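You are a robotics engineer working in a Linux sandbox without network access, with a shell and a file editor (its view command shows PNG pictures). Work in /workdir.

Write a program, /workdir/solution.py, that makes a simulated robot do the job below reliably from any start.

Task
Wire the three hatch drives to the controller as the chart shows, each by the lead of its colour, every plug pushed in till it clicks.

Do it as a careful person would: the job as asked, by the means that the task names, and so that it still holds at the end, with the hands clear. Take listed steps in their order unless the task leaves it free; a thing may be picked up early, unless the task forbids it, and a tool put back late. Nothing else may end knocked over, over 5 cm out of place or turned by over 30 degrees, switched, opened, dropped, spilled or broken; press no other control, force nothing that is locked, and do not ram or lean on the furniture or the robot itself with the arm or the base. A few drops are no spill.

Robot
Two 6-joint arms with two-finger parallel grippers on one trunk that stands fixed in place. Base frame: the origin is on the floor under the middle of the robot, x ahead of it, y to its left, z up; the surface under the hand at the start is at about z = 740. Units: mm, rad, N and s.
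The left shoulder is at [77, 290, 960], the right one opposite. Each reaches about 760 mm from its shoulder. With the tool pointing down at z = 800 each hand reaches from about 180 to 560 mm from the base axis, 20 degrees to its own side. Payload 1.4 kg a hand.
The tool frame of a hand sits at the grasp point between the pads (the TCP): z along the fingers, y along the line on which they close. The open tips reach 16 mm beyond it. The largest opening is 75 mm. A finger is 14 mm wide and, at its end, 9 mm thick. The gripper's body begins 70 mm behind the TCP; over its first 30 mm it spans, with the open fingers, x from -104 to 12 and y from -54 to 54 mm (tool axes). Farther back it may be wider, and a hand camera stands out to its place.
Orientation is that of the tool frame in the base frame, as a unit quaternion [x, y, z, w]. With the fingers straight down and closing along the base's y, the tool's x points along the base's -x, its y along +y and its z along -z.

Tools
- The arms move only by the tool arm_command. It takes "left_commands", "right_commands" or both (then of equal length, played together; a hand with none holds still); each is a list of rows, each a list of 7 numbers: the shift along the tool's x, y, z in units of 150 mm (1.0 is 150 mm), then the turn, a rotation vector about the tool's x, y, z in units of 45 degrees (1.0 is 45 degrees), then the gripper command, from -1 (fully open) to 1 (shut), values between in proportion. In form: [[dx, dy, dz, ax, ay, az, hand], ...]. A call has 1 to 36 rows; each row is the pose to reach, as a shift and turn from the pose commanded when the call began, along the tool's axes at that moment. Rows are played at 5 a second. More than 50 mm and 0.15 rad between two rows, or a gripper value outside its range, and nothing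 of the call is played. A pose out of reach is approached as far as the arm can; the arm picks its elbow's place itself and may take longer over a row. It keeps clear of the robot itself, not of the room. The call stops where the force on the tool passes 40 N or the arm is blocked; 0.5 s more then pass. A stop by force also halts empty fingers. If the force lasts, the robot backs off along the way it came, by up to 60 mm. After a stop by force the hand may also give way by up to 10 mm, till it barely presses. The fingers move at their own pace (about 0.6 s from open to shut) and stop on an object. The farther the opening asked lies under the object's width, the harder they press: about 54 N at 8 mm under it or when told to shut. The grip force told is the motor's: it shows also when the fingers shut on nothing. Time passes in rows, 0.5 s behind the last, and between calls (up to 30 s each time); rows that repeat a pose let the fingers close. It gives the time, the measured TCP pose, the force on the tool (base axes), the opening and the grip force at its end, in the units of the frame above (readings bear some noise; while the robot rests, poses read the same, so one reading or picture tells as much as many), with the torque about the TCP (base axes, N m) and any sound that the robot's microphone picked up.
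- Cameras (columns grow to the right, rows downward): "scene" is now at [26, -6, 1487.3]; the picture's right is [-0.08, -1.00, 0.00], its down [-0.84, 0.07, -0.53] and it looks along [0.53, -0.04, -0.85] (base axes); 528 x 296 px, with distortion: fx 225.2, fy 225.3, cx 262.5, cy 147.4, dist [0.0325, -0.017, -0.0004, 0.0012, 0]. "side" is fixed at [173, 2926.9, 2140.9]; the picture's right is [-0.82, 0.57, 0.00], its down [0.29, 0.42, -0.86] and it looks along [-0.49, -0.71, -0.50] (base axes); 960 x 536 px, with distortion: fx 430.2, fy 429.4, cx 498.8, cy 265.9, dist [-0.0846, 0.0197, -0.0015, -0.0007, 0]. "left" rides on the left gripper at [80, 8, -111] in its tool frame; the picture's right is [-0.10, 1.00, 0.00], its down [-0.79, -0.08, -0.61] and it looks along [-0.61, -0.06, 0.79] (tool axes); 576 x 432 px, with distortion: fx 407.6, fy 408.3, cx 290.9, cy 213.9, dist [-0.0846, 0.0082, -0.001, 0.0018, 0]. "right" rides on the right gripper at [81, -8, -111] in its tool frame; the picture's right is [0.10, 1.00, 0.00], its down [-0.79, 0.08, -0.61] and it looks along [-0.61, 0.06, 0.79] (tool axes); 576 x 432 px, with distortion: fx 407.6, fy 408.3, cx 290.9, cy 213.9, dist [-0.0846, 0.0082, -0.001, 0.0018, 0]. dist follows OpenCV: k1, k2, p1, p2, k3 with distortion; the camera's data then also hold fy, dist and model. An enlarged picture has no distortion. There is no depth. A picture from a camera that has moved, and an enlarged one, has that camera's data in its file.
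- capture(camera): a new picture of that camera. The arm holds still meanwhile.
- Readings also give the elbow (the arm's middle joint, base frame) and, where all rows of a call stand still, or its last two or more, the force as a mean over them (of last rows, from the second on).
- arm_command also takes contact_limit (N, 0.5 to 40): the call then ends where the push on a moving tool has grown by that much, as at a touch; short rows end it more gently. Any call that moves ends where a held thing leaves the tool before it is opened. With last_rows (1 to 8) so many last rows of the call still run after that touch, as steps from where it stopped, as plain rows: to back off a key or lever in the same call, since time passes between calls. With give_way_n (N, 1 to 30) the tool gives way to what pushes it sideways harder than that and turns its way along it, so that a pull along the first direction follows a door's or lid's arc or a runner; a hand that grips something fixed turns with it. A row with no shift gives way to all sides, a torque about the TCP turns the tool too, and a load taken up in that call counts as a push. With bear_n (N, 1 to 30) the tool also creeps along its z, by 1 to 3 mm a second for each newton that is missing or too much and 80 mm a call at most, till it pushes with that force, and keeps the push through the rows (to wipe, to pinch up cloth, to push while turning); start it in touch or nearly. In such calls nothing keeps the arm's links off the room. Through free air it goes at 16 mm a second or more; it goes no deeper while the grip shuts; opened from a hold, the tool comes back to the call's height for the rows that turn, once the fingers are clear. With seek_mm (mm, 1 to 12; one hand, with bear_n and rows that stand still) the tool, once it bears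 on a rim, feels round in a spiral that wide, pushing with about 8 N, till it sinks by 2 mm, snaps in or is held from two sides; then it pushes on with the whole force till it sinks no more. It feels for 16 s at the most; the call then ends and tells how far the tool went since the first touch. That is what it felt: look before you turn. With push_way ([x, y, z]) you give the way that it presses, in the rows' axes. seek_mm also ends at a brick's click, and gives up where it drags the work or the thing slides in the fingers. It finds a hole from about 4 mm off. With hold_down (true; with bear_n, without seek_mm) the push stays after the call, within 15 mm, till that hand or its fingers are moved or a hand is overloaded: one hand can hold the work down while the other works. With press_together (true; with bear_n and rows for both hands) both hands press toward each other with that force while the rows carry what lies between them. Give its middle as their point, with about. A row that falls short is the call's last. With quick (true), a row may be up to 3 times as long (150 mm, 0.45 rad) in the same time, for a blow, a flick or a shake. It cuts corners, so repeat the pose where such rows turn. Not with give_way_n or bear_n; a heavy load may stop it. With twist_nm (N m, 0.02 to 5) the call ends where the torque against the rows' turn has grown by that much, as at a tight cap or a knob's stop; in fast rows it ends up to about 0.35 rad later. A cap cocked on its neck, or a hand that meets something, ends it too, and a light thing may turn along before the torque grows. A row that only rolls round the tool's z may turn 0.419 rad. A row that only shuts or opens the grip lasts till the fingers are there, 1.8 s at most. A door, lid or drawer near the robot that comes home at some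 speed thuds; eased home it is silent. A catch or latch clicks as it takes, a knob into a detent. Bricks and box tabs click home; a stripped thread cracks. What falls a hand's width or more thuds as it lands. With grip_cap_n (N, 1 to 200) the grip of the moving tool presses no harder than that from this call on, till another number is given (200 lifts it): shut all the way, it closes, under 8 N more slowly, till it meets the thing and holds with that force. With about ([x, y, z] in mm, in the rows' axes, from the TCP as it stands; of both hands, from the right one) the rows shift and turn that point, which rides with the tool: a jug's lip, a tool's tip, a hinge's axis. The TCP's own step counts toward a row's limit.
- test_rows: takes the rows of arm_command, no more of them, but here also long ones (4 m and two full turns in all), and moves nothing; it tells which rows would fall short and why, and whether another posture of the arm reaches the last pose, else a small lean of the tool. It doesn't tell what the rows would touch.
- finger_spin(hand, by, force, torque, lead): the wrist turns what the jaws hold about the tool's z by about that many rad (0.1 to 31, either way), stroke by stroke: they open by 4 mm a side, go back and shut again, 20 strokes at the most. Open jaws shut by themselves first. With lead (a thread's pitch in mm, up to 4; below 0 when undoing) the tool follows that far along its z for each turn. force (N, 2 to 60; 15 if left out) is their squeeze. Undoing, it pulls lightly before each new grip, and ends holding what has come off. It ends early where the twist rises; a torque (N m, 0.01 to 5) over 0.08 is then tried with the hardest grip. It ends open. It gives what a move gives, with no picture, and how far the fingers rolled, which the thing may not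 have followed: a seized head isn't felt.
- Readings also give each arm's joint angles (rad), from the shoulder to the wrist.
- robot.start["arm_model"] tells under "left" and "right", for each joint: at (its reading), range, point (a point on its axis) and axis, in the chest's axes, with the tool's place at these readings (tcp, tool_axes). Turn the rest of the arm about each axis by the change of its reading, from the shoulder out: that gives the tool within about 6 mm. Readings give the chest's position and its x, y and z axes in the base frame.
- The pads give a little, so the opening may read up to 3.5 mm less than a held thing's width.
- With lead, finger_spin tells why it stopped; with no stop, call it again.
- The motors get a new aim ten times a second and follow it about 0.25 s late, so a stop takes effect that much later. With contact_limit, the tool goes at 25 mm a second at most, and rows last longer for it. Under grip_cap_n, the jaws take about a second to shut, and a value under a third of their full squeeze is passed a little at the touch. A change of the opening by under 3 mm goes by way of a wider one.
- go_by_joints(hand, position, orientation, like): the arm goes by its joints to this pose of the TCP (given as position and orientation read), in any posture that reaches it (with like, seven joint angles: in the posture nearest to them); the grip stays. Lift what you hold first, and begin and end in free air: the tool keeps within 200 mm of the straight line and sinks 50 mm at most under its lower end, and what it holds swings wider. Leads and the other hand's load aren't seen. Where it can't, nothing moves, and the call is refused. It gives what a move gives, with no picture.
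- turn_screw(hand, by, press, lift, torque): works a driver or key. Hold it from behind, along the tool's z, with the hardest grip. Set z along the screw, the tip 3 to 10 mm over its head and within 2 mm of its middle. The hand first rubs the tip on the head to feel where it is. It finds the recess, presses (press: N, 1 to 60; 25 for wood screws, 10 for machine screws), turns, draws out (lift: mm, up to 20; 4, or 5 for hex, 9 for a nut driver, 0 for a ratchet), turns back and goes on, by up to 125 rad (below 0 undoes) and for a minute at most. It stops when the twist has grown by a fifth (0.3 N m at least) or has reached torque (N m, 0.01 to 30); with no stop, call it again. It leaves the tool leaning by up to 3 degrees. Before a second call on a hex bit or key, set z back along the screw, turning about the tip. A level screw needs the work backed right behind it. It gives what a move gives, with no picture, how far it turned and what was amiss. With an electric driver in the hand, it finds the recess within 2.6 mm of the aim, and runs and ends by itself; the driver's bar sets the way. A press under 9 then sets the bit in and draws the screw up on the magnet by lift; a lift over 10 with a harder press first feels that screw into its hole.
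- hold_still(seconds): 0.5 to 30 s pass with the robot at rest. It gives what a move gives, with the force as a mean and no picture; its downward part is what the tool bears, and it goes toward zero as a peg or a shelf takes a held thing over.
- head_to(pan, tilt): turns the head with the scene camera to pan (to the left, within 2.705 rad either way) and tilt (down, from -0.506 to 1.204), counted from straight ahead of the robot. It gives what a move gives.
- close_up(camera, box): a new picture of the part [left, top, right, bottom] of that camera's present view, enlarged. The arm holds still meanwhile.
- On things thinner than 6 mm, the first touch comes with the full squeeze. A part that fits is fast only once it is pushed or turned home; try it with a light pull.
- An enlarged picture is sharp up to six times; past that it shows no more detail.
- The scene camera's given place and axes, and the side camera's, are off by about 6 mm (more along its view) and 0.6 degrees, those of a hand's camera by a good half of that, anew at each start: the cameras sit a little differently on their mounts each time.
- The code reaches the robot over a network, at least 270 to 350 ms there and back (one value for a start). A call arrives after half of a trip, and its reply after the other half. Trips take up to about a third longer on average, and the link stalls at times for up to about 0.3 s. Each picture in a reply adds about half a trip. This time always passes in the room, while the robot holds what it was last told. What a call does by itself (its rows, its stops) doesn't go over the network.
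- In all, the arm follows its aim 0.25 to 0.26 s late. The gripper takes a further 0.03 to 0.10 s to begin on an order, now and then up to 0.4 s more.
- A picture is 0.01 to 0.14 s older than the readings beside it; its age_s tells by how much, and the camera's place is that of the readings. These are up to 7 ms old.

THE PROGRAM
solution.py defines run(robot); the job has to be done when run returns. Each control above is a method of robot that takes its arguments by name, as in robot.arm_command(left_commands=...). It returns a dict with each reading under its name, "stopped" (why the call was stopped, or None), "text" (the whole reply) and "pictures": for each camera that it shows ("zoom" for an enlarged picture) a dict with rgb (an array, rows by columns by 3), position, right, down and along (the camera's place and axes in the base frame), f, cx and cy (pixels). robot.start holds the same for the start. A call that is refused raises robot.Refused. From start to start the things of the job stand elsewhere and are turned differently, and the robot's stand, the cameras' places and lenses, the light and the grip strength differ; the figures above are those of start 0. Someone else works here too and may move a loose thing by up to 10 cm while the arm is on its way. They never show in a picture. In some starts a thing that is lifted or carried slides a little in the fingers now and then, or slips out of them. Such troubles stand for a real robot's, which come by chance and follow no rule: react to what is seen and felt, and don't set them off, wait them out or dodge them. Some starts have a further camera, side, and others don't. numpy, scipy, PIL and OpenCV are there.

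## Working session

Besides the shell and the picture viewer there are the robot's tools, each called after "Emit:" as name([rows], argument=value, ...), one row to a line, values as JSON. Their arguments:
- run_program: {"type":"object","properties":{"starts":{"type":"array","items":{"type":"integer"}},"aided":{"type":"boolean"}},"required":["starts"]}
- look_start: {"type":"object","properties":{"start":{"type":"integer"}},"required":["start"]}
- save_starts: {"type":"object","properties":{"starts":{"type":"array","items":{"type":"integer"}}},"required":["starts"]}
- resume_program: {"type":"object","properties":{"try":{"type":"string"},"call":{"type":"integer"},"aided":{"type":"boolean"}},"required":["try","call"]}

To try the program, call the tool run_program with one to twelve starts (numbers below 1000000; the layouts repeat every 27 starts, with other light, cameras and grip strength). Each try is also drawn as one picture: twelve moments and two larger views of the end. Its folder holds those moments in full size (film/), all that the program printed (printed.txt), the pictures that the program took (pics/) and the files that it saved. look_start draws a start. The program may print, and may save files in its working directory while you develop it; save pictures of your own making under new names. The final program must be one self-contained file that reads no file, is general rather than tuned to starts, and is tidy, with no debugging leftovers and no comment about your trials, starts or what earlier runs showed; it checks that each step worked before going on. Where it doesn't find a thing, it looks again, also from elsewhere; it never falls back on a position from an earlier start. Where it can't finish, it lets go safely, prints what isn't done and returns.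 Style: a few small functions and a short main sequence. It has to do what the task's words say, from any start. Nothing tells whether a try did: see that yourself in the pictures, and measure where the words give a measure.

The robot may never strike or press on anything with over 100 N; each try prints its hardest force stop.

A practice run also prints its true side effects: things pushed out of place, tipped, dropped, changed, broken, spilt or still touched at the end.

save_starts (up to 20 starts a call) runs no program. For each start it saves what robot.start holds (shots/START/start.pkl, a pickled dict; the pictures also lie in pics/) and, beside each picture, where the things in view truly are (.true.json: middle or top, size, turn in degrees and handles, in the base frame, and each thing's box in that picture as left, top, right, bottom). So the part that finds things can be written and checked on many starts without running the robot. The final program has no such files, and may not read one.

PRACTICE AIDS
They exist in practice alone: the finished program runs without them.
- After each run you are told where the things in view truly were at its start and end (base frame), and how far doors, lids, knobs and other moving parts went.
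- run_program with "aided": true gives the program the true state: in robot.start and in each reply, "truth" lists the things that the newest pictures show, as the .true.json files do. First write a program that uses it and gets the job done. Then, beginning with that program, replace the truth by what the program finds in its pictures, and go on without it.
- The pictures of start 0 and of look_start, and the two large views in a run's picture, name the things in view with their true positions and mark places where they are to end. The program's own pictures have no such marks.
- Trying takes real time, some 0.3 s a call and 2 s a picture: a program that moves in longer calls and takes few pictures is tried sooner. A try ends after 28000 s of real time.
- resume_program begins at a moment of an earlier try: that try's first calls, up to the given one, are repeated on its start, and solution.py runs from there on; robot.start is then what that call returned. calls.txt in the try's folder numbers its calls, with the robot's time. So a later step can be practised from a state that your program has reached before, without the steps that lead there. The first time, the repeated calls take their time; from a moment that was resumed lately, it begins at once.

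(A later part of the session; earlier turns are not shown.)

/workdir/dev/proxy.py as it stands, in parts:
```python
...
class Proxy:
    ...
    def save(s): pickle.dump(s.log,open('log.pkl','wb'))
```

View /workdir/tmp/m.png

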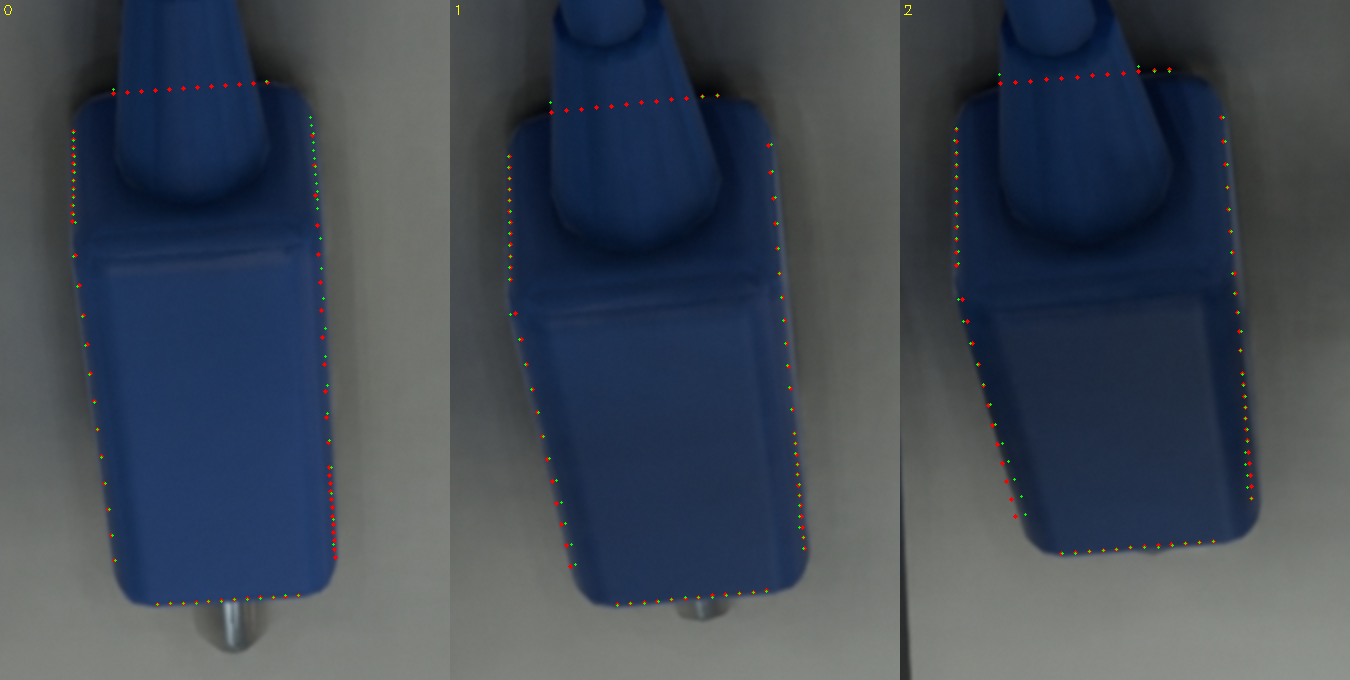

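```bash
cd /workdir && ls && cat dev/core.py
```

```text
dev
pics
runs
shots
solution.py
start0
tmp
import cv2
import numpy as np
from scipy import ndimage
from scipy.spatial.transform import Rotation

TABLE = 740.0
PLUG_LEVEL = TABLE + 7.5
SOCKET_LEVEL = TABLE + 41.0
RING_RADIUS = 9.0
COLOURS = ("red", "yellow", "blue")
JOINTS = [0, 1, 3, 4, 5, 6]
UP = np.array([0.0, 0.0, 1.0])
BODY = np.array([15.0, 7.5, 7.5]); EDGE = 1.5

def turn(vector):
    vector = np.asarray(vector, float)
    angle = np.linalg.norm(vector, axis=-1)[..., None, None] + 1e-12
    cross = np.cross(np.eye(3), vector[..., None, :]) / angle
    return np.eye(3) + np.sin(angle) * cross + (1 - np.cos(angle)) * cross @ cross

def turn_vector(matrix):
    return Rotation.from_matrix(matrix).as_rotvec()

def frame(yaw, pitch=0.0, roll=0.0):
    yaw, pitch, roll = np.radians([yaw, pitch, roll])
    return turn([0, 0, yaw]) @ turn([roll, 0, 0]) @ turn([0, -pitch, 0])

def hand_axes(yaw, pitch=0.0, roll=0.0):
    return frame(yaw, pitch, roll) * [-1, 1, -1]

def minimise(misfit, x, rounds):
    """Robust Gauss-Newton; misfit gives (measurement errors, prior errors) in standard deviations."""
    for left in range(rounds, 0, -1):
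        errors, priors = misfit(x)
        both = np.r_[errors, priors]
        slopes = np.array([(np.concatenate(misfit(x + step)) - both) * 1e3 for step in 1e-3 * np.eye(len(x))]).T
        weights = np.r_[1 / np.hypot(1, errors / (2 * left)), np.ones(len(priors))]
        x = x - np.linalg.lstsq(slopes * weights[:, None], both * weights, rcond=None)[0]
    return x

class Picture:
    def __init__(self, data, posture):
        self.rgb, self.f, self.centre = data["rgb"], data["f"], np.array([data["cx"], data["cy"]])
        if "dist" in data:
            lens = lambda fy: np.array([[self.f, 0, data["cx"]], [0, fy, data["cy"]], [0, 0, 1]])
            self.rgb = cv2.undistort(self.rgb, lens(data["fy"]), np.array(data["dist"], float), None, lens(self.f))
        self.told = np.array(data["position"]), np.array([data["right"], data["down"], data["along"]]).T
        self.position, self.axes = self.told
        self.posture = posture

    def project(self, points):
        local = (np.asarray(points) - self.position) @ self.axes
        return self.centre + self.f * local[..., :2] / local[..., 2:], local[..., 2]

    def on_level(self, pixels, level):
        flat = (np.asarray(pixels) - self.centre) / self.f
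        rays = np.concatenate([flat, np.ones_like(flat[..., :1])], -1) @ self.axes.T
        depth = (level - self.position[2]) / rays[..., 2]
        return self.position + rays * depth[..., None], depth

    def strength(self, colour):
        r, g, b = cv2.GaussianBlur(self.rgb.astype(np.float32), (0, 0), 0.7).transpose(2, 0, 1) + 4
        top = np.maximum(np.maximum(r, g), np.maximum(b, 45))
        if colour == "red":
            return (r - np.maximum(g, b)) / top * (g - b < 0.25 * r)
        if colour == "yellow":
            return (np.minimum(r, 1.15 * g) - b) / top * (g - b > 0.25 * r) * (r > 0.9 * g)
        return 1.3 * (b - np.maximum(1.1 * r, g)) / top * (r < 0.6 * b)

def find_rings(picture):
    grey = cv2.resize(picture.rgb.astype(np.float32).mean(2), None, fx=3, fy=3, interpolation=cv2.INTER_CUBIC)
    grey = cv2.GaussianBlur(grey, (0, 0), 1.2)
    groups = []
    for level in np.geomspace(25, 200, 22):
        outlines, links = cv2.findContours((grey > level).astype(np.uint8), cv2.RETR_CCOMP, cv2.CHAIN_APPROX_NONE)
        for hole, link in zip(outlines, links[0] if outlines else []):
            outer = outlines[link[3]]
            if link[3] < 0 or len(outer) < 48 or not 0.04 < cv2.contourArea(hole) / cv2.contourArea(outer) < 0.32:
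                continue
            centre, size, angle = cv2.fitEllipse(outer)
            to_circle = 2 * turn([0, 0, np.radians(angle)])[:2, :2] / np.maximum(size, 1e-3)
            rim, inner = (outer[:, 0] - centre) @ to_circle, (hole[:, 0] - centre) @ to_circle
            radii = [np.linalg.norm(points - points.mean(0), axis=1) for points in (rim, inner)]
            if radii[0].std() < 0.035 and radii[1].std() < 0.16 * radii[1].mean() and np.linalg.norm(inner.mean(0)) < 0.13:
                ring = np.r_[np.array(centre) - 1, max(size) / 2] / 3
                same = [group for group in groups if np.linalg.norm(group[0][:2] - ring[:2]) < ring[2] / 2]
                same[0].append(ring) if same else groups.append([ring])
    return [np.median(group, 0) for group in groups]

def sample(image, pixels):
    return ndimage.map_coordinates(image, [pixels[..., 1], pixels[..., 0]], order=1, cval=np.nan)

def fit_outline(picture, image, outline, start, spread, reach, step):
    """Fit a model to the edges where image falls by step. outline(x) gives (points(x), outward normals, margins)."""
    x = np.array(start, float)
    for span in np.geomspace(reach, 0.5, 6):
        points, normals, margin = outline(x)
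        pixels, depth = picture.project(points(x))
        scale = picture.f / depth.mean()
        width = max(1.0, 0.15 * scale)
        offsets = np.arange(-(span * scale + 2 * width), span * scale + 2 * width, width / 4)
        rim = pixels + normals * (margin * picture.f / depth)[:, None]
        profile = sample(image, rim[:, None] + normals[:, None] * offsets[:, None])
        fall = np.nan_to_num(-ndimage.gaussian_filter1d(profile, 4, axis=1, order=1, mode="nearest") * 10)
        best = (fall * np.exp(-0.5 * (offsets / offsets[-1]) ** 2)).argmax(1)
        seen = fall[np.arange(len(best)), best] > step
        edges = rim + normals * offsets[best, None]

        def misfit(x):
            pixels, depth = picture.project(points(x))
            gaps = ((edges - pixels) * normals).sum(1) - margin * picture.f / depth
            return gaps[seen] / max(0.5, 0.2 * span * scale), (x - start) / spread
        x = minimise(misfit, x, 2)
    return x, (np.abs(misfit(x)[0]) < 2.5).sum() / len(seen), (edges, seen)


def body_outline(picture, pose, body=None, edge=None):
    def outline(x):
        E = EDGE if edge is None else edge
        corners = lambda x: pose(x)[0] + (CORNERS * ((BODY if body is None else body(x)) - E)) @ pose(x)[1].T
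        pixels = picture.project(corners(x))[0]
        first = cv2.convexHull(pixels.astype(np.float32), returnPoints=False)[:, 0]
        second = np.roll(first, -1)
        normals = (pixels[second] - pixels[first])[:, ::-1] * [1, -1]
        normals /= np.linalg.norm(normals, axis=1)[:, None]
        share = np.linspace(0.06, 0.94, 12)[:, None, None]
        points = lambda x: ((1 - share) * corners(x)[first] + share * corners(x)[second]).reshape(-1, 3)
        return points, np.tile(normals, (12, 1)), E
    return outline

def rough_plugs(picture, colour):
    """Middle and heading of each thick piece of that colour, as if it lay on the table."""
    grid = np.stack(np.meshgrid(np.arange(120., 700), np.arange(-650., 650), [PLUG_LEVEL], indexing="ij"), -1)[:, :, 0]
    pixels, depth = picture.project(grid)
    mask = (sample(picture.strength(colour), pixels) > 0.3) & (depth > 0)
    room = ndimage.distance_transform_edt(mask)
    labels, count = ndimage.label(room > 6.2)
    for label in range(1, count + 1):
        core = grid[labels == label]
        if not 8 < len(core) < 500:
            continue
        middle = np.average(core, 0, room[labels == label] - 6)
        near = grid[mask] - middle
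        distance = np.linalg.norm(near, axis=1)
        tail = near[(distance > 20) & (distance < 29)]
        if len(tail):
            ways = np.radians(np.arange(0, 360, 4))
            along, across = tail[:, :2] @ [np.cos(ways), np.sin(ways)], tail[:, :2] @ [-np.sin(ways), np.cos(ways)]
            score = ((along < 0) * np.exp(-(across / 4) ** 2)).sum(0)
            yield middle, np.degrees(ways[score.argmax()])

def find_plugs(picture, colour):
    found = []
    for middle, heading in rough_plugs(picture, colour):
        pose = lambda x: (x[:3], frame(x[3]))
        x, share, dbg = fit_outline(picture, picture.strength(colour), body_outline(picture, pose), [*middle, heading], [5, 5, 0.3, 15], 3, 0.08)
        found.append((x, share, dbg))
    return found

class Arm:
    SPREAD = np.r_[1.5, 2.5, 2.5, 3, 2, 2.5, 0.1, 0.2, 0.6, 0.5, [1.0] * 6, 2, 2, 4, 0.3, 0.3, 0.3]
    USUAL = np.r_[[0] * 6, 0.02, 0.08, 0.4, 0.2, [0] * 12]

    def __init__(self, robot, side, state):
        self.robot, self.side, self.state = robot, side, state
        model, chest = robot.start["arm_model"][side], np.array(robot.start["chest position"])
        self.at, self.limits, self.pivots, self.spindles = (np.array(model[key])[JOINTS] for key in ("at", "range", "point", "axis"))
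        self.pivots += chest
        self.home = model["tcp"] + chest, np.array(model["tool_axes"]).T
        self.sign = 1 if side == "left" else -1
        self.errors = self.USUAL.copy()
        self.grip = -1.0
        self.marks, self.sightings = [], []

    def read(self, name):
        return np.array(self.state[f"{self.side}_{name}"])

    def posture(self, angles):
        axes, shift, pivots, spindles = np.eye(3), np.zeros(3), [], []
        for pivot, spindle, step in zip(self.pivots, self.spindles, turn(self.spindles * (angles - self.at)[:, None])):
            pivots.append(axes @ pivot + shift)
            spindles.append(axes @ spindle)
            axes, shift = axes @ step, axes @ (pivot - step @ pivot) + shift
        pivots, spindles, tcp = np.array(pivots), np.array(spindles), axes @ self.home[0] + shift
        weights = np.array([(pivots[1] + pivots[2]) / 2, (pivots[2] + pivots[3]) / 2, pivots[4], pivots[5], 0.6 * pivots[5] + 0.4 * tcp])
        levers = np.cross(weights - pivots[:, None], -UP) @ spindles[..., None]
        loads = np.triu(levers[..., 0], -1) @ [0.012, 0.01, 0.004, 0.004, 0.007]
        return dict(angles=angles, pivots=pivots, spindles=spindles, tcp=tcp, axes=axes @ self.home[1], loads=loads)

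    def angles_for(self, position, axes):
        angles = np.array([0, 0.8, 1.0, 1.2, 1.57, 0])
        for _ in range(30):
            now = self.posture(angles)
            gap = np.r_[position - now["tcp"], 200 * turn_vector(axes @ now["axes"].T)]
            if np.abs(gap).max() < 0.2:
                return angles
            slopes = np.c_[np.cross(now["spindles"], now["tcp"] - now["pivots"]), 200 * now["spindles"]]
            step = np.linalg.solve(slopes @ slopes.T + 25 * np.eye(6), slopes @ gap)
            angles = angles + step * min(1, 0.5 / np.abs(step).max())
        return None

    def bend(self, posture, errors):
        """Turn and shift that take a pose as read to the true one."""
        sag = np.r_[0, errors[6:10], 0] * (posture["loads"] - [0, 7, 4.5, 0, 0, 0])
        slips = np.radians(errors[:6] + sag + errors[10:16] * (posture["angles"] - [0, 0.4, 1.3, 1, 1.57, 0]))
        axes, shift = np.eye(3), np.zeros(posture["tcp"].shape)[..., None]
        for step, pivot in zip(np.moveaxis(turn(posture["spindles"] * slips[..., None]), -3, 0), np.moveaxis(posture["pivots"], -2, 0)[..., None]):
            axes, shift = axes @ step, axes @ (pivot - step @ pivot) + shift
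        return axes, shift[..., 0]

    def camera_pose(self, posture, position, axes, errors):
        bend, shift = self.bend(posture, errors)
        return (bend @ (position + axes @ errors[16:19])[..., None])[..., 0] + shift, bend @ axes @ turn(np.radians(errors[19:22]))

    def told_pose(self):
        return self.read("position"), Rotation.from_quat(self.read("orientation")).as_matrix()

    def now(self):
        return self.posture(self.read("joint angles")[JOINTS])

    def pose(self):
        bend, shift = self.bend(self.now(), self.errors)
        position, axes = self.told_pose()
        return bend @ position + shift, bend @ axes

    def place(self, picture):
        picture.position, picture.axes = self.camera_pose(picture.posture, *picture.told, self.errors)
        return picture

    def look(self):
        self.last = self.place(Picture(self.robot.capture(camera=self.side)["pictures"][self.side], self.now()))
        return self.last

    def zoom(self, point, width):
        lens = self.robot.start["pictures"][self.side]
        told, axes = self.told_pose()
        mount = Picture(lens, None).told
        p0, a0 = np.array(self.robot.start[self.side + "_position"]), Rotation.from_quat(self.robot.start[self.side + "_orientation"]).as_matrix()
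        position, axes = self.camera_pose(self.now(), told + axes @ a0.T @ (mount[0] - p0), axes @ a0.T @ mount[1], self.errors)
        local = (point - position) @ axes
        flat = local[:2] / local[2]
        pixel = [lens["cx"], lens["cy"]] + lens["f"] * flat * (1 + lens["dist"][0] * flat @ flat)
        size = np.array(lens["rgb"].shape[1::-1])
        half = size / 2 * np.clip(width * lens["f"] / local[2] / size[0], 1 / 6, 1)
        pixel = np.clip(pixel, half, size - half)
        reply = self.robot.close_up(camera=self.side, box=[int(v) for v in np.r_[pixel - half, pixel + half]])
        return self.place(Picture(reply["pictures"]["zoom"], self.now()))

    def note(self, picture):
        seen = [("ring", ring[:2], SOCKET_LEVEL, ring[2]) for ring in find_rings(picture)]
        seen += [(colour, picture.project(x[:3])[0], PLUG_LEVEL, None) for colour in COLOURS for x, share, _ in find_plugs(picture, colour) if share > 0.6]
        for kind, pixel, level, radius in seen:
            point, depth = picture.on_level(pixel, level)
            if depth < 0 or radius and not 0.8 < radius * depth / picture.f / RING_RADIUS < 1.35:
                continue
            same = [k for k, mark in enumerate(self.marks) if mark[0] == kind and np.linalg.norm((mark[1] - point) * [0.6, 1, 1]) < 30]
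            if not same:
                self.marks.append([kind, point])
            self.sightings.append((picture, same[0] if same else len(self.marks) - 1, pixel))
        if self.sightings:
            self.calibrate()
        self.place(picture)

    def calibrate(self):
        pictures, which, pixels = zip(*self.sightings)
        postures = {key: np.array([p.posture[key] for p in pictures]) for key in pictures[0].posture}
        told = [np.array([p.told[k] for p in pictures]) for k in (0, 1)]
        flat = np.array([(pixel - p.centre) / p.f for p, pixel in zip(pictures, pixels)])
        marks = np.array([mark[1] for mark in self.marks])
        usual = self.posture(np.array([0, 0.8, 1.0, 1.1, 1.57, 0]))

        def misfit(x):
            errors, points = x[:22], np.c_[x[22:].reshape(-1, 2), marks[:, 2]]
            position, axes = self.camera_pose(postures, *told, errors)
            local = ((points[list(which)] - position)[:, None] @ axes)[:, 0]
            bend, shift = self.bend(usual, errors)
            return (local[:, :2] / local[:, 2:] - flat).ravel() / 0.003, np.r_[(errors - self.USUAL) / self.SPREAD, (bend @ usual["tcp"] + shift - usual["tcp"]) / 3]
        x = minimise(misfit, np.r_[self.errors, marks[:, :2].ravel()], 4)
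        self.errors = x[:22]; self.rms = np.median(np.abs(misfit(x)[0]))
        for mark, place in zip(self.marks, x[22:].reshape(-1, 2)):
            mark[1][:2] = place

    def as_told(self, position, axes):
        posture = self.now()
        for _ in range(2):
            bend, shift = self.bend(posture, self.errors)
            told = bend.T @ (position - shift), bend.T @ axes
            angles = self.angles_for(*told)
            if angles is not None:
                posture = self.posture(angles)
        return told

    def send(self, shift, spin, pace=30, rest=0, **options):
        count = int(np.clip(np.ceil(max(np.linalg.norm(shift) / pace, np.linalg.norm(spin) / 0.12)), 1, 36 - rest))
        shares = np.minimum(np.arange(1, count + rest + 1) / count, 1)
        rows = [[*(share * shift / 150), *(share * spin / (np.pi / 4)), self.grip] for share in shares]
        reply = self.robot.arm_command(**{self.side + "_commands": np.array(rows).tolist()}, **options)
        self.state.update(reply)
        return reply

    def move(self, position, axes, within=None, **options):
        position, axes = self.as_told(position, axes)
        for k in range(6 if within else 1):
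            here, facing = self.told_pose()
            if k and np.linalg.norm(position - here) < within:
                break
            reply = self.send((position - here) @ facing, turn_vector(facing.T @ axes), **options)
            if DEBUG: print('   mv', k, np.round(self.told_pose()[0] - position, 1), np.round(np.degrees(turn_vector(self.told_pose()[1] @ axes.T)), 1), self.read('force'), reply['stopped'])
            if reply["stopped"]:
                break
        return reply

    def open_to(self, width):
        self.grip = 1 - 2 * width / 75
        return self.send(np.zeros(3), np.zeros(3))
DEBUG = False
```

```bash
cd /workdir && cat solution.py && cat dev/proxy.py && cat dev/replay.py && ls runs 2>/dev/null | head -50; ls tmp
```

```text
import sys; sys.path.insert(0,'/workdir/dev')
import core
from core import *
from proxy import Proxy
def run(robot):
    robot=Proxy(robot)
    try: go(robot)
    finally: robot.save()
def go(robot):
    st=dict(robot.start); a=Arm(robot,'left',st); b=Arm(robot,'right',st)
    b.move(np.array([280,-330,980.]),hand_axes(0,0))
    for p,yaw,pitch in[((290,250,990),0,0),((290,250,990),0,25),((300,330,950),35,5),((380,150,920),-10,25),((380,330,900),0,35),((330,250,900),80,20)]:
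        a.move(np.array(p,float),hand_axes(yaw,pitch)); a.note(a.look())
    print(a.marks)
    core.DEBUG=True
    m=[p for k,p in a.marks if k=='blue'][0]; sock=sorted([p for k,p in a.marks if k=='ring'],key=lambda p:-p[1])[2]
    head=95; a.grip=1-2*32/75; G=np.array([0,0,12.5])
    for h in(70,25):
        R=hand_axes(head,25); a.move(m-R@G+UP*h,R,within=2)
        z=a.zoom(m,70); (x,share,_),=find_plugs(z,'blue'); print('plug',x,share,robot.plugs('blue'))
        pose=lambda x:(x[:3],frame(x[3],x[4],x[5]))
        x,share,_=fit_outline(z,z.strength('blue'),body_outline(z,pose),[*x,0,0],[9,9,9,15,3,3],2,.08); print('free',x,share)
        m=x[:3]; head=x[3]
    a.look()
    R=hand_axes(head,25); a.move(m-R@G,R,within=1,pace=8); a.zoom(m,70); print('down',a.pose()[0],robot.plugs('blue'))
    r=a.open_to(0); print('shut',a.read('grip_width'),a.read('gripper_force')); a.zoom(m,70); print(robot.plugs('blue'))
    p,R=a.pose(); a.move(p+UP*70,R,pace=15); p,R=a.pose(); a.zoom(p+R@G,70); print('up',p+R@G,robot.plugs('blue'))
    R=hand_axes(0,25)
    a.move(sock-R@G+[-70,0,45],R,pace=15); a.look()
    for d in(70,50,36):
        a.move(sock-R@G+[-d,0,0],R,within=1.5,pace=10); a.look(); p,Q=a.pose(); a.zoom(sock+[-d/2,0,0],85); print('at',p+Q@G,robot.plugs('blue'))
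import pickle, numpy as np
np.set_printoptions(precision=1,suppress=True,linewidth=190)
class Proxy:
    def __init__(s,robot): s._r=robot; s.start=robot.start; s.Refused=robot.Refused; s.log=[('start',{},robot.start)]; s.truth={}
    def __getattr__(s,n):
        def f(**k):
            r=getattr(s._r,n)(**k); s.log.append((n,k,r)); return r
        return f
    def plugs(s,c): return [t['centre'] for t in s.log[-1][2].get('truth',[]) if t['name']==c+' plug']
    def save(s): pickle.dump(s.log,open('log.pkl','wb'))
import pickle,numpy as np
from core import *
np.set_printoptions(precision=1,suppress=True,linewidth=190)
class R: pass
def replay(run,notes=6):
    log=pickle.load(open(f'/workdir/runs/{run}/log.pkl','rb')); rob=R(); rob.start=log[0][2]; st=dict(rob.start); arms={h:Arm(rob,h,st) for h in('left','right')}; out=[]; cnt={'left':0,'right':0}
    for i,(n,k,r) in enumerate(log):
        if 'left_position' in r: st.update(r)
        if n in('capture','close_up') and k['camera'] in arms:
            a=arms[k['camera']]; p=a.place(Picture(r['pictures']['zoom' if n=='close_up' else a.side],a.now())); p.kind=n; p.i=i; p.side=a.side; p.truth=r.get('truth'); p.hand=a.pose()
            if n=='capture' and cnt[a.side]<notes: a.note(p); cnt[a.side]+=1
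            out.append(p)
    return arms,out
002_start1
004_start0
005_start0
005_start11
005_start2
005_start22
006_start0
006_start1
006_start10
006_start11
006_start2
006_start3
006_start4
006_start5
006_start6
006_start7
006_start8
006_start9
007_start12
007_start13
007_start14
007_start15
007_start16
007_start17
007_start18
007_start19
007_start20
007_start21
007_start22
007_start23
008_start24
008_start25
008_start26
009_start0
allx.pkl
ba.pkl
ba.py
ba2.py
ba3.py
ba4.py
ba5.py
ba_out.pkl
err.py
hands.png
layouts.pkl
m.png
m2.png
mont.py
reach.py
scenes0.png
scenes1.png
scenes2.png
t1.py
t2.py
t3.py
```

View /workdir/start0/pics/000_scene.png

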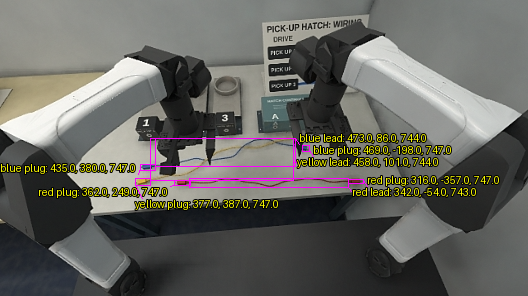

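```bash
cd /workdir && cat runs/009_start0/calls.txt | tail -30 && cat runs/009_start0/printed.txt | tail -50 && ls runs/009_start0 runs/009_start0/pics && cat tmp/mont.py
```

```text
16 29.8 s close_up
17 31.7 s arm_command
18 32.7 s arm_command
19 33.0 s close_up
20 34.0 s capture
21 35.8 s arm_command
22 36.8 s arm_command
23 37.8 s arm_command
24 38.8 s arm_command
25 39.8 s arm_command
26 40.8 s arm_command
27 41.1 s close_up
28 42.5 s arm_command
29 42.8 s close_up
30 44.8 s arm_command
31 45.2 s close_up
32 50.5 s arm_command
33 50.8 s capture
34 52.9 s arm_command
35 54.0 s arm_command
36 55.0 s arm_command
37 55.3 s capture
38 55.7 s close_up
39 57.3 s arm_command
40 58.3 s arm_command
41 58.6 s capture
42 59.0 s close_up
43 60.5 s arm_command
44 60.8 s capture
45 61.3 s close_up
[['ring', array([547.6, 233.3, 781. ])], ['ring', array([ 551.7, -111.9,  781. ])], ['red', array([355.8, 249.1, 747.5])], ['yellow', array([370.7, 388.7, 747.5])], ['ring', array([547.4, 381.1, 781. ])], ['blue', array([429.4, 381. , 747.5])], ['ring', array([548.4,  84.6, 781. ])], ['ring', array([ 553.7, -181. ,  781. ])]]
   mv 0 [-2.2 -5.9 -1. ] [-0.9  0.2 -0. ] [-1.2 -0.3 -0.2] None
   mv 1 [-0.2 -0.4 -0.6] [-0.4  0.3 -0.1] [-2.  -0.4  0.8] None
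plug [430.5 386.1 744.9  92.4] 0.8055555555555556 [[435.0, 380.0, 747.0], [469.0, -198.0, 747.0]]
free [430.4 388.7 741.9  92.5   2.9   0.3] 0.8611111111111112
   mv 0 [7.2 1.6 6.5] [ 0.5 -1.2  0.6] [-1.8  0.   1.7] None
   mv 1 [ 0.2  1.8 -0.6] [ 0.4  0.1 -0.4] [ 1.1 -0.7  1.6] None
plug [430.6 385.5 744.7  91.1] 0.7222222222222222 [[435.0, 380.0, 747.0], [469.0, -198.0, 747.0]]
free [430.7 389.3 741.6  92.3   3.   -0.2] 0.8611111111111112
   mv 0 [-0.8  1.3  3.9] [ 0.3  0.2 -0. ] [-1.6 -0.5  4.7] None
   mv 1 [-0.7  0.5  3.6] [ 0.2  0.2 -0.1] [-2.6 -0.3  4.8] None
   mv 2 [-0.6  0.8  3.4] [ 0.2  0.2 -0.1] [-1.2 -0.9  8. ] None
   mv 3 [-0.7  0.2  2.8] [ 0.2  0.2 -0.1] [-4.4 -0.6 10.5] None
   mv 4 [-0.6  0.4  2.4] [0.2 0.1 0. ] [-3.  -1.3 13.1] None
   mv 5 [-0.7  0.5  2.4] [0.2 0.1 0. ] [-2.2 -0.3 13.3] None
down [430.2 384.5 755.4] [[435.0, 380.0, 747.0], [469.0, -198.0, 747.0]]
shut 13.8 54.0
[[434.0, 380.0, 748.0], [469.0, -198.0, 747.0]]
   mv 0 [ -4.1  -2.7 -29.4] [-0.9  0.9  0.2] [-2.1 -0.6 -2.3] None
up [426.  386.8 784.5] [[430.0, 377.0, 784.0], [469.0, -198.0, 747.0]]
   mv 0 [ 5.7  5.6 13.2] [-0.8 -1.6  1.1] [-0.7  0.7  0.8] None
   mv 0 [ 2.2 -2.4  3.4] [-0.2 -0.4 -0.2] [ 0.  -0.1  0.5] None
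   mv 1 [-0.7 -1.3 -1.3] [ 0.2  0.  -0.2] [0.5 0.6 1.3] None
   mv 2 [-0.5 -0.5 -1.3] [ 0.1  0.1 -0.1] [-0.9  0.8  0.6] None
at [477.8  84.1 779.6] [[476.0, 88.0, 778.0], [469.0, -206.0, 747.0]]
   mv 0 [-4.3 -0.1 -2. ] [ 0.2  0.3 -0.1] [-2.8  2.   0.3] None
   mv 1 [-0.3  0.5 -1. ] [ 0.1  0.2 -0. ] [-3.3  1.3  0.6] None
at [498.1  85.2 780. ] [[495.0, 87.0, 779.0], [469.0, -207.0, 747.0]]
   mv 0 [ 0.6 -0.1  0.6] [ 0.1 -0.2 -0. ] [-5.8  4.2 -0.2] None
at [513.   84.6 781.7] [[511.0, 86.0, 781.0], [470.0, -207.0, 747.0]]
runs/009_start0:
calls.txt
film
film.png
log.pkl
pics
printed.txt
solution.py

runs/009_start0/pics:
000_left.json
000_left.png
000_right.json
000_right.png
000_scene.json
000_scene.png
000_side.json
000_side.png
003_left.json
003_left.png
006_left.json
006_left.png
008_left.json
008_left.png
011_left.json
011_left.png
013_left.json
013_left.png
016_left.json
016_left.png
019_zoom.json
019_zoom.png
023_zoom.json
023_zoom.png
024_left.json
024_left.png
032_zoom.json
032_zoom.png
035_zoom.json
035_zoom.png
037_zoom.json
037_zoom.png
040_left.json
040_left.png
044_left.json
044_left.png
045_zoom.json
045_zoom.png
049_left.json
049_left.png
050_zoom.json
050_zoom.png
052_left.json
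052_left.png
053_zoom.json
053_zoom.png
import sys,cv2,numpy as np
def mont(files,out,cols,scale=1.0,labels=None):
    ims=[cv2.imread(f) if isinstance(f,str) else f for f in files]
    ims=[cv2.resize(i,None,fx=scale,fy=scale,interpolation=cv2.INTER_CUBIC if scale>1 else cv2.INTER_AREA) for i in ims]
    h=max(i.shape[0] for i in ims); w=max(i.shape[1] for i in ims)
    rows=(len(ims)+cols-1)//cols
    M=np.zeros((rows*h,cols*w,3),np.uint8)
    for k,i in enumerate(ims):
        i=i.copy()
        l=labels[k] if labels else (files[k].split('/')[-1] if isinstance(files[k],str) else str(k))
        cv2.putText(i,l,(3,14),0,0.45,(0,255,255),1)
        M[k//cols*h:k//cols*h+i.shape[0],k%cols*w:k%cols*w+i.shape[1]]=i
    cv2.imwrite(out,M)
if __name__=='__main__':
    mont(sys.argv[4:],sys.argv[1],int(sys.argv[2]),float(sys.argv[3]))
```

```bash
cd /workdir && P=runs/009_start0/pics; python3 tmp/mont.py tmp/m.png 3 1 $P/044_left.png $P/049_left.png $P/052_left.png $P/045_zoom.png $P/050_zoom.png $P/053_zoom.png
```

```text
(no output)
```

View /workdir/tmp/m.png

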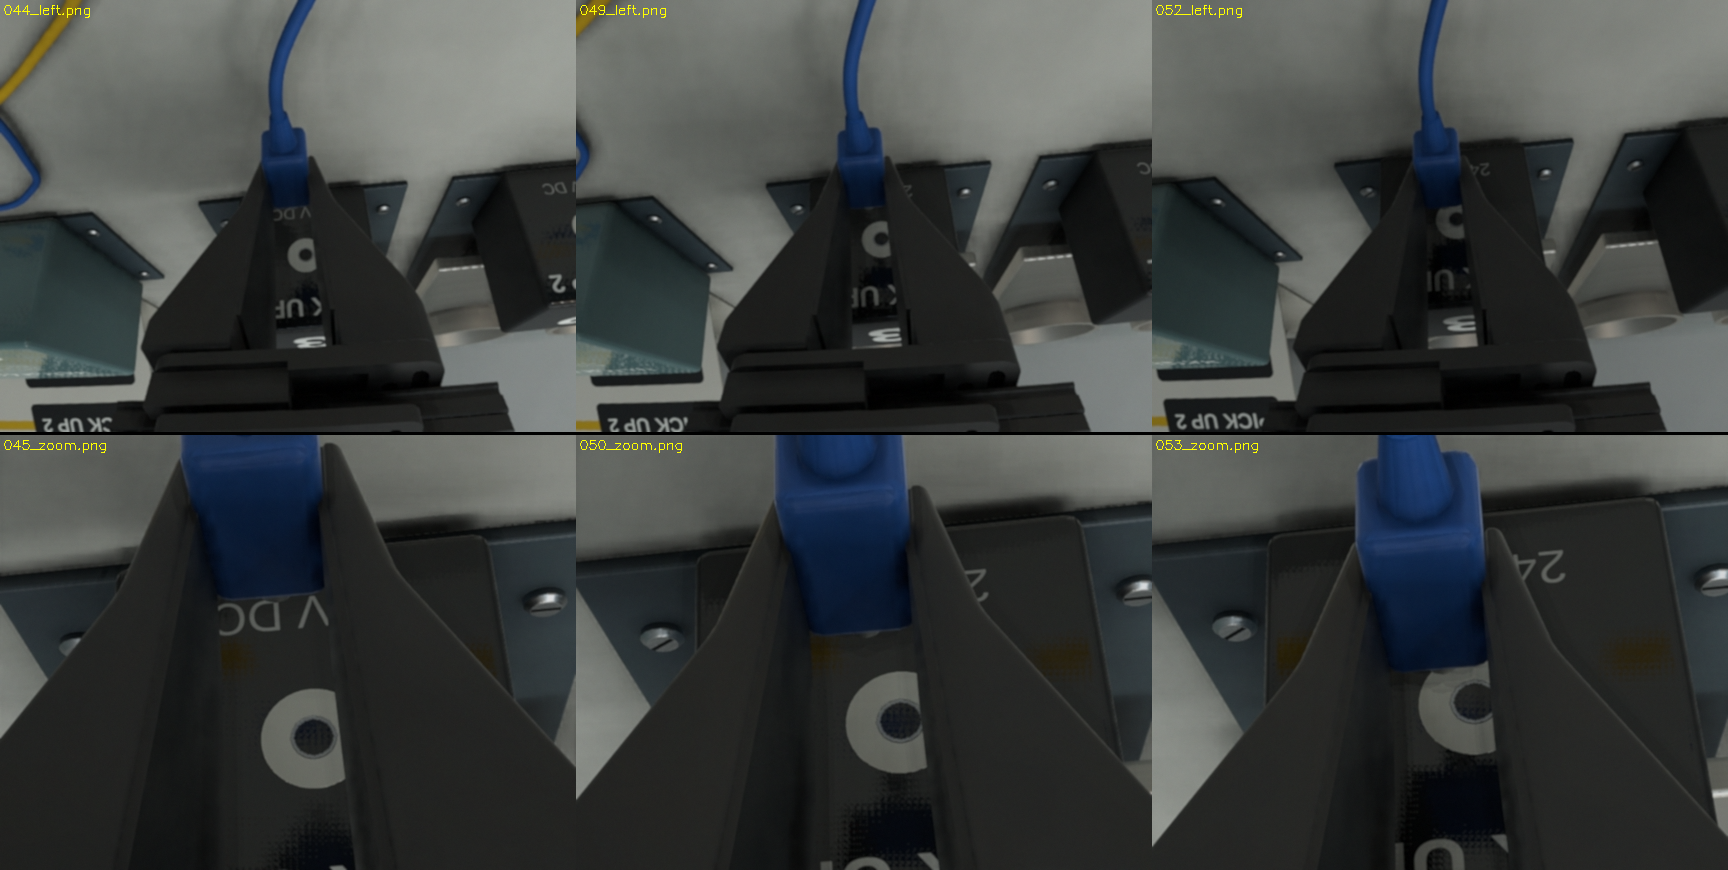

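```bash
cd /workdir && cat > solution.py <<'E'
import sys; sys.path.insert(0,'/workdir/dev')
import core
from core import *
from proxy import Proxy
def run(robot):
    robot=Proxy(robot)
    try: go(robot)
    finally: robot.save()
def go(robot):
    print(robot.start.keys())
    r=robot.hold_still(seconds=0.5); print(r['text'])
    R=Rotation.from_quat(r['left_orientation']).as_matrix()
    way=R.T@[1,0,0]
    r=robot.arm_command(left_commands=[[0,0,0,0,0,0,1]]*10,bear_n=15,seek_mm=6,push_way=way.tolist()); print(r['text'])
    r=robot.capture(camera='left'); print([t for t in r['truth'] if 'blue' in t['name']])
    r=robot.close_up(camera='left',box=[200,100,400,250])
    r=robot.hold_still(seconds=0.5); print(r['text'])
E
```

```text
(no output)
```

Emit:
resume_program(try="009_start0", call=45, aided=true)

```text
start 0: the program ran to its end; ended at 82 s after 5 calls; force stops 0; side effects: hatch lead blue a is still touched; picture: runs/010_start0/film.png
truly, at the start (base frame, mm): red lead middle [342.0, -54.0, 743.0]; red plug middle [362.0, 249.0, 747.0], turned 169.0 degrees; red plug middle [316.0, -357.0, 747.0], turned -157.0 degrees; yellow lead middle [458.0, 101.0, 744.0]; yellow plug middle [377.0, 387.0, 747.0], turned 36.0 degrees; yellow plug middle [517.0, -192.0, 748.0], turned -86.0 degrees; blue lead middle [473.0, 86.0, 744.0]; blue plug middle [435.0, 380.0, 747.0], turned -47.0 degrees; blue plug middle [469.0, -198.0, 747.0], turned -85.0 degrees
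truly, at the end (base frame, mm): red lead middle [332.0, -53.0, 743.0]; red plug middle [360.0, 250.0, 747.0], turned 161.0 degrees; red plug middle [316.0, -357.0, 747.0], turned 80.0 degrees; yellow lead middle [427.0, 62.0, 750.0]; yellow plug middle [533.0, -215.0, 747.0], turned -120.0 degrees; blue lead middle [439.0, -18.0, 753.0]; blue plug middle [514.0, 88.0, 794.0], turned 147.0 degrees; blue plug middle [470.0, -211.0, 747.0], turned -36.0 degrees
ight_joint angles: [-0.115, -0.026, 0.0, 1.855, 1.319, 1.574, -0.112]
right_elbow: [73.7, -300.1, 1224.7]
chest position: [-0.1, -0.0, 960.2]
chest axes: [[1.0, 0.0, 0.0], [0.0, 1.0, 0.0], [0.0, 0.0, 1.0]]
head pan, tilt: [-0.084, 1.007]
time_s: 79.9
left_position: [519.5, 74.2, 805.7]
left_orientation: [0.007, 0.992, 0.06, 0.115]
left_force: [-16.3, 10.0, 9.5]
left_mean force: [-14.63, 5.14, 6.87]
left_ft_torque: [-0.66, -0.52, 0.13]
left_grip_width: 13.8
left_gripper_force: 54.0
left_joint angles: [0.489, 1.164, 0.0, 0.703, 1.122, 1.782, 0.457]
left_elbow: [290.4, 176.9, 1065.7]
right_position: [277.6, -330.8, 979.3]
right_orientation: [0.002, 1.0, -0.002, -0.003]
right_force: [1.6, 0.8, 0.6]
right_mean force: [1.06, 0.08, 0.27]
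right_ft_torque: [0.0, 0.03, 0.01]
right_grip_width: 74.9
right_gripper_force: 0.1
right_joint angles: [-0.115, -0.028, 0.0, 1.857, 1.318, 1.574, -0.112]
right_elbow: [73.7, -300.1, 1224.7]
left joints allow a turn about the tool's z of: [2.618, -1.571]
the left tool went since the first touch: [-0.8, -0.7, 11.2]
chest position: [-0.5, 0.2, 960.2]
chest axes: [[1.0, 0.0, 0.0005], [0.0, 1.0, -0.0002], [-0.0005, 0.0002, 1.0]]
head pan, tilt: [-0.084, 1.007]
[{'name': 'blue lead', 'centre': [439.0, -18.0, 753.0], 'corners': [[340.0, 28.0, 742.0], [485.0, -193.0, 748.0], [533.0, -105.0, 742.0], [433.0, 97.0, 785.0]], 'top_z': 801.0}, {'name': 'blue plug', 'centre': [514.0, 88.0, 794.0], 'size': [15.0, 15.0, 52.0], 'yaw': 147.0, 'tilt': 78, 'foot_top_z': [780.0, 807.0]}, {'name': 'blue plug', 'centre': [470.0, -211.0, 747.0], 'size': [15.0, 15.0, 52.0], 'yaw': -36.0, 'tilt': 90, 'foot_top_z': [740.0, 755.0]}]
time_s: 82.1
left_position: [519.5, 74.2, 805.8]
left_orientation: [0.008, 0.992, 0.06, 0.115]
left_force: [-16.3, 9.7, 8.6]
left_mean force: [-15.85, 10.16, 9.36]
left_ft_torque: [-0.64, -0.46, 0.16]
left_grip_width: 13.8
left_gripper_force: 54.0
left_joint angles: [0.489, 1.166, 0.0, 0.703, 1.122, 1.784, 0.457]
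left_elbow: [290.4, 176.9, 1065.7]
right_position: [277.6, -330.8, 979.3]
right_orientation: [0.002, 1.0, -0.002, -0.003]
right_force: [0.7, 0.8, 0.7]
right_mean force: [0.88, 0.15, 0.46]
right_ft_torque: [-0.02, 0.05, -0.02]
right_grip_width: 74.9
right_gripper_force: 0.2
right_joint angles: [-0.115, -0.028, 0.0, 1.857, 1.318, 1.574, -0.112]
right_elbow: [73.7, -300.1, 1224.7]
chest position: [-0.5, 0.2, 960.2]
chest axes: [[1.0, 0.0, 0.0005], [0.0, 1.0, -0.0002], [-0.0005, 0.0002, 1.0]]
head pan, tilt: [-0.084, 1.007]
```

```bash
cd /workdir && head -60 runs/010_start0/printed.txt; ls runs/010_start0/pics | tail -4; cat runs/010_start0/calls.txt | tail -6
```

```text
dict_keys(['stopped', 'text', 'time_s', 'left_position', 'left_orientation', 'left_force', 'left_ft_torque', 'left_grip_width', 'left_gripper_force', 'left_joint angles', 'left_elbow', 'right_position', 'right_orientation', 'right_force', 'right_ft_torque', 'right_grip_width', 'right_gripper_force', 'right_joint angles', 'right_elbow', 'chest position', 'chest axes', 'head pan, tilt', '2.72 times; it has an f, cx and cy of its own', 'truth', 'pictures', 'arm_model'])
time_s: 61.1
left_position: [511.3, 79.0, 797.4]
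left_orientation: [-0.006, 0.97, -0.004, 0.244]
left_force: [-3.5, 2.1, 0.0]
left_mean force: [-3.81, 1.62, 0.32]
left_ft_torque: [-0.04, -0.06, 0.0]
left_grip_width: 13.8
left_gripper_force: 54.4
left_joint angles: [0.49, 0.798, 0.0, 1.477, 0.424, 1.791, 0.454]
left_elbow: [240.7, 202.9, 1146.9]
right_position: [277.8, -330.8, 979.3]
right_orientation: [0.002, 1.0, -0.002, -0.003]
right_force: [0.5, 0.1, -0.1]
right_mean force: [1.08, 0.26, 0.39]
right_ft_torque: [0.02, -0.01, -0.02]
right_grip_width: 74.9
right_gripper_force: 0.2
right_joint angles: [-0.115, -0.026, 0.0, 1.855, 1.319, 1.574, -0.112]
right_elbow: [73.7, -300.1, 1224.7]
chest position: [-0.1, -0.0, 960.2]
chest axes: [[1.0, 0.0, 0.0], [0.0, 1.0, 0.0], [0.0, 0.0, 1.0]]
head pan, tilt: [-0.084, 1.007]
time_s: 79.9
left_position: [519.5, 74.2, 805.7]
left_orientation: [0.007, 0.992, 0.06, 0.115]
left_force: [-16.3, 10.0, 9.5]
left_mean force: [-14.63, 5.14, 6.87]
left_ft_torque: [-0.66, -0.52, 0.13]
left_grip_width: 13.8
left_gripper_force: 54.0
left_joint angles: [0.489, 1.164, 0.0, 0.703, 1.122, 1.782, 0.457]
left_elbow: [290.4, 176.9, 1065.7]
right_position: [277.6, -330.8, 979.3]
right_orientation: [0.002, 1.0, -0.002, -0.003]
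right_force: [1.6, 0.8, 0.6]
right_mean force: [1.06, 0.08, 0.27]
right_ft_torque: [0.0, 0.03, 0.01]
right_grip_width: 74.9
right_gripper_force: 0.1
right_joint angles: [-0.115, -0.028, 0.0, 1.857, 1.318, 1.574, -0.112]
right_elbow: [73.7, -300.1, 1224.7]
left joints allow a turn about the tool's z of: [2.618, -1.571]
the left tool went since the first touch: [-0.8, -0.7, 11.2]
chest position: [-0.5, 0.2, 960.2]
chest axes: [[1.0, 0.0, 0.0005], [0.0, 1.0, -0.0002], [-0.0005, 0.0002, 1.0]]
head pan, tilt: [-0.084, 1.007]
[{'name': 'blue lead', 'centre': [439.0, -18.0, 753.0], 'corners': [[340.0, 28.0, 742.0], [485.0, -193.0, 748.0], [533.0, -105.0, 742.0], [433.0, 97.0, 785.0]], 'top_z': 801.0}, {'name': 'blue plug', 'centre': [514.0, 88.0, 794.0], 'size': [15.0, 15.0, 52.0], 'yaw': 147.0, 'tilt': 78, 'foot_top_z': [780.0, 807.0]}, {'name': 'blue plug', 'centre': [470.0, -211.0, 747.0], 'size': [15.0, 15.0, 52.0], 'yaw': -36.0, 'tilt': 90, 'foot_top_z': [740.0, 755.0]}]
time_s: 82.1
left_position: [519.5, 74.2, 805.8]
left_orientation: [0.008, 0.992, 0.06, 0.115]
left_force: [-16.3, 9.7, 8.6]
left_mean force: [-15.85, 10.16, 9.36]
left_ft_torque: [-0.64, -0.46, 0.16]
left_grip_width: 13.8
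left_gripper_force: 54.0
left_joint angles: [0.489, 1.166, 0.0, 0.703, 1.122, 1.784, 0.457]
left_elbow: [290.4, 176.9, 1065.7]
right_position: [277.6, -330.8, 979.3]
right_orientation: [0.002, 1.0, -0.002, -0.003]
059_left.json
059_left.png
060_zoom.json
060_zoom.png
45 59.6 s close_up
46 61.1 s hold_still
47 79.9 s arm_command
48 80.2 s capture
49 80.6 s close_up
50 82.1 s hold_still
```

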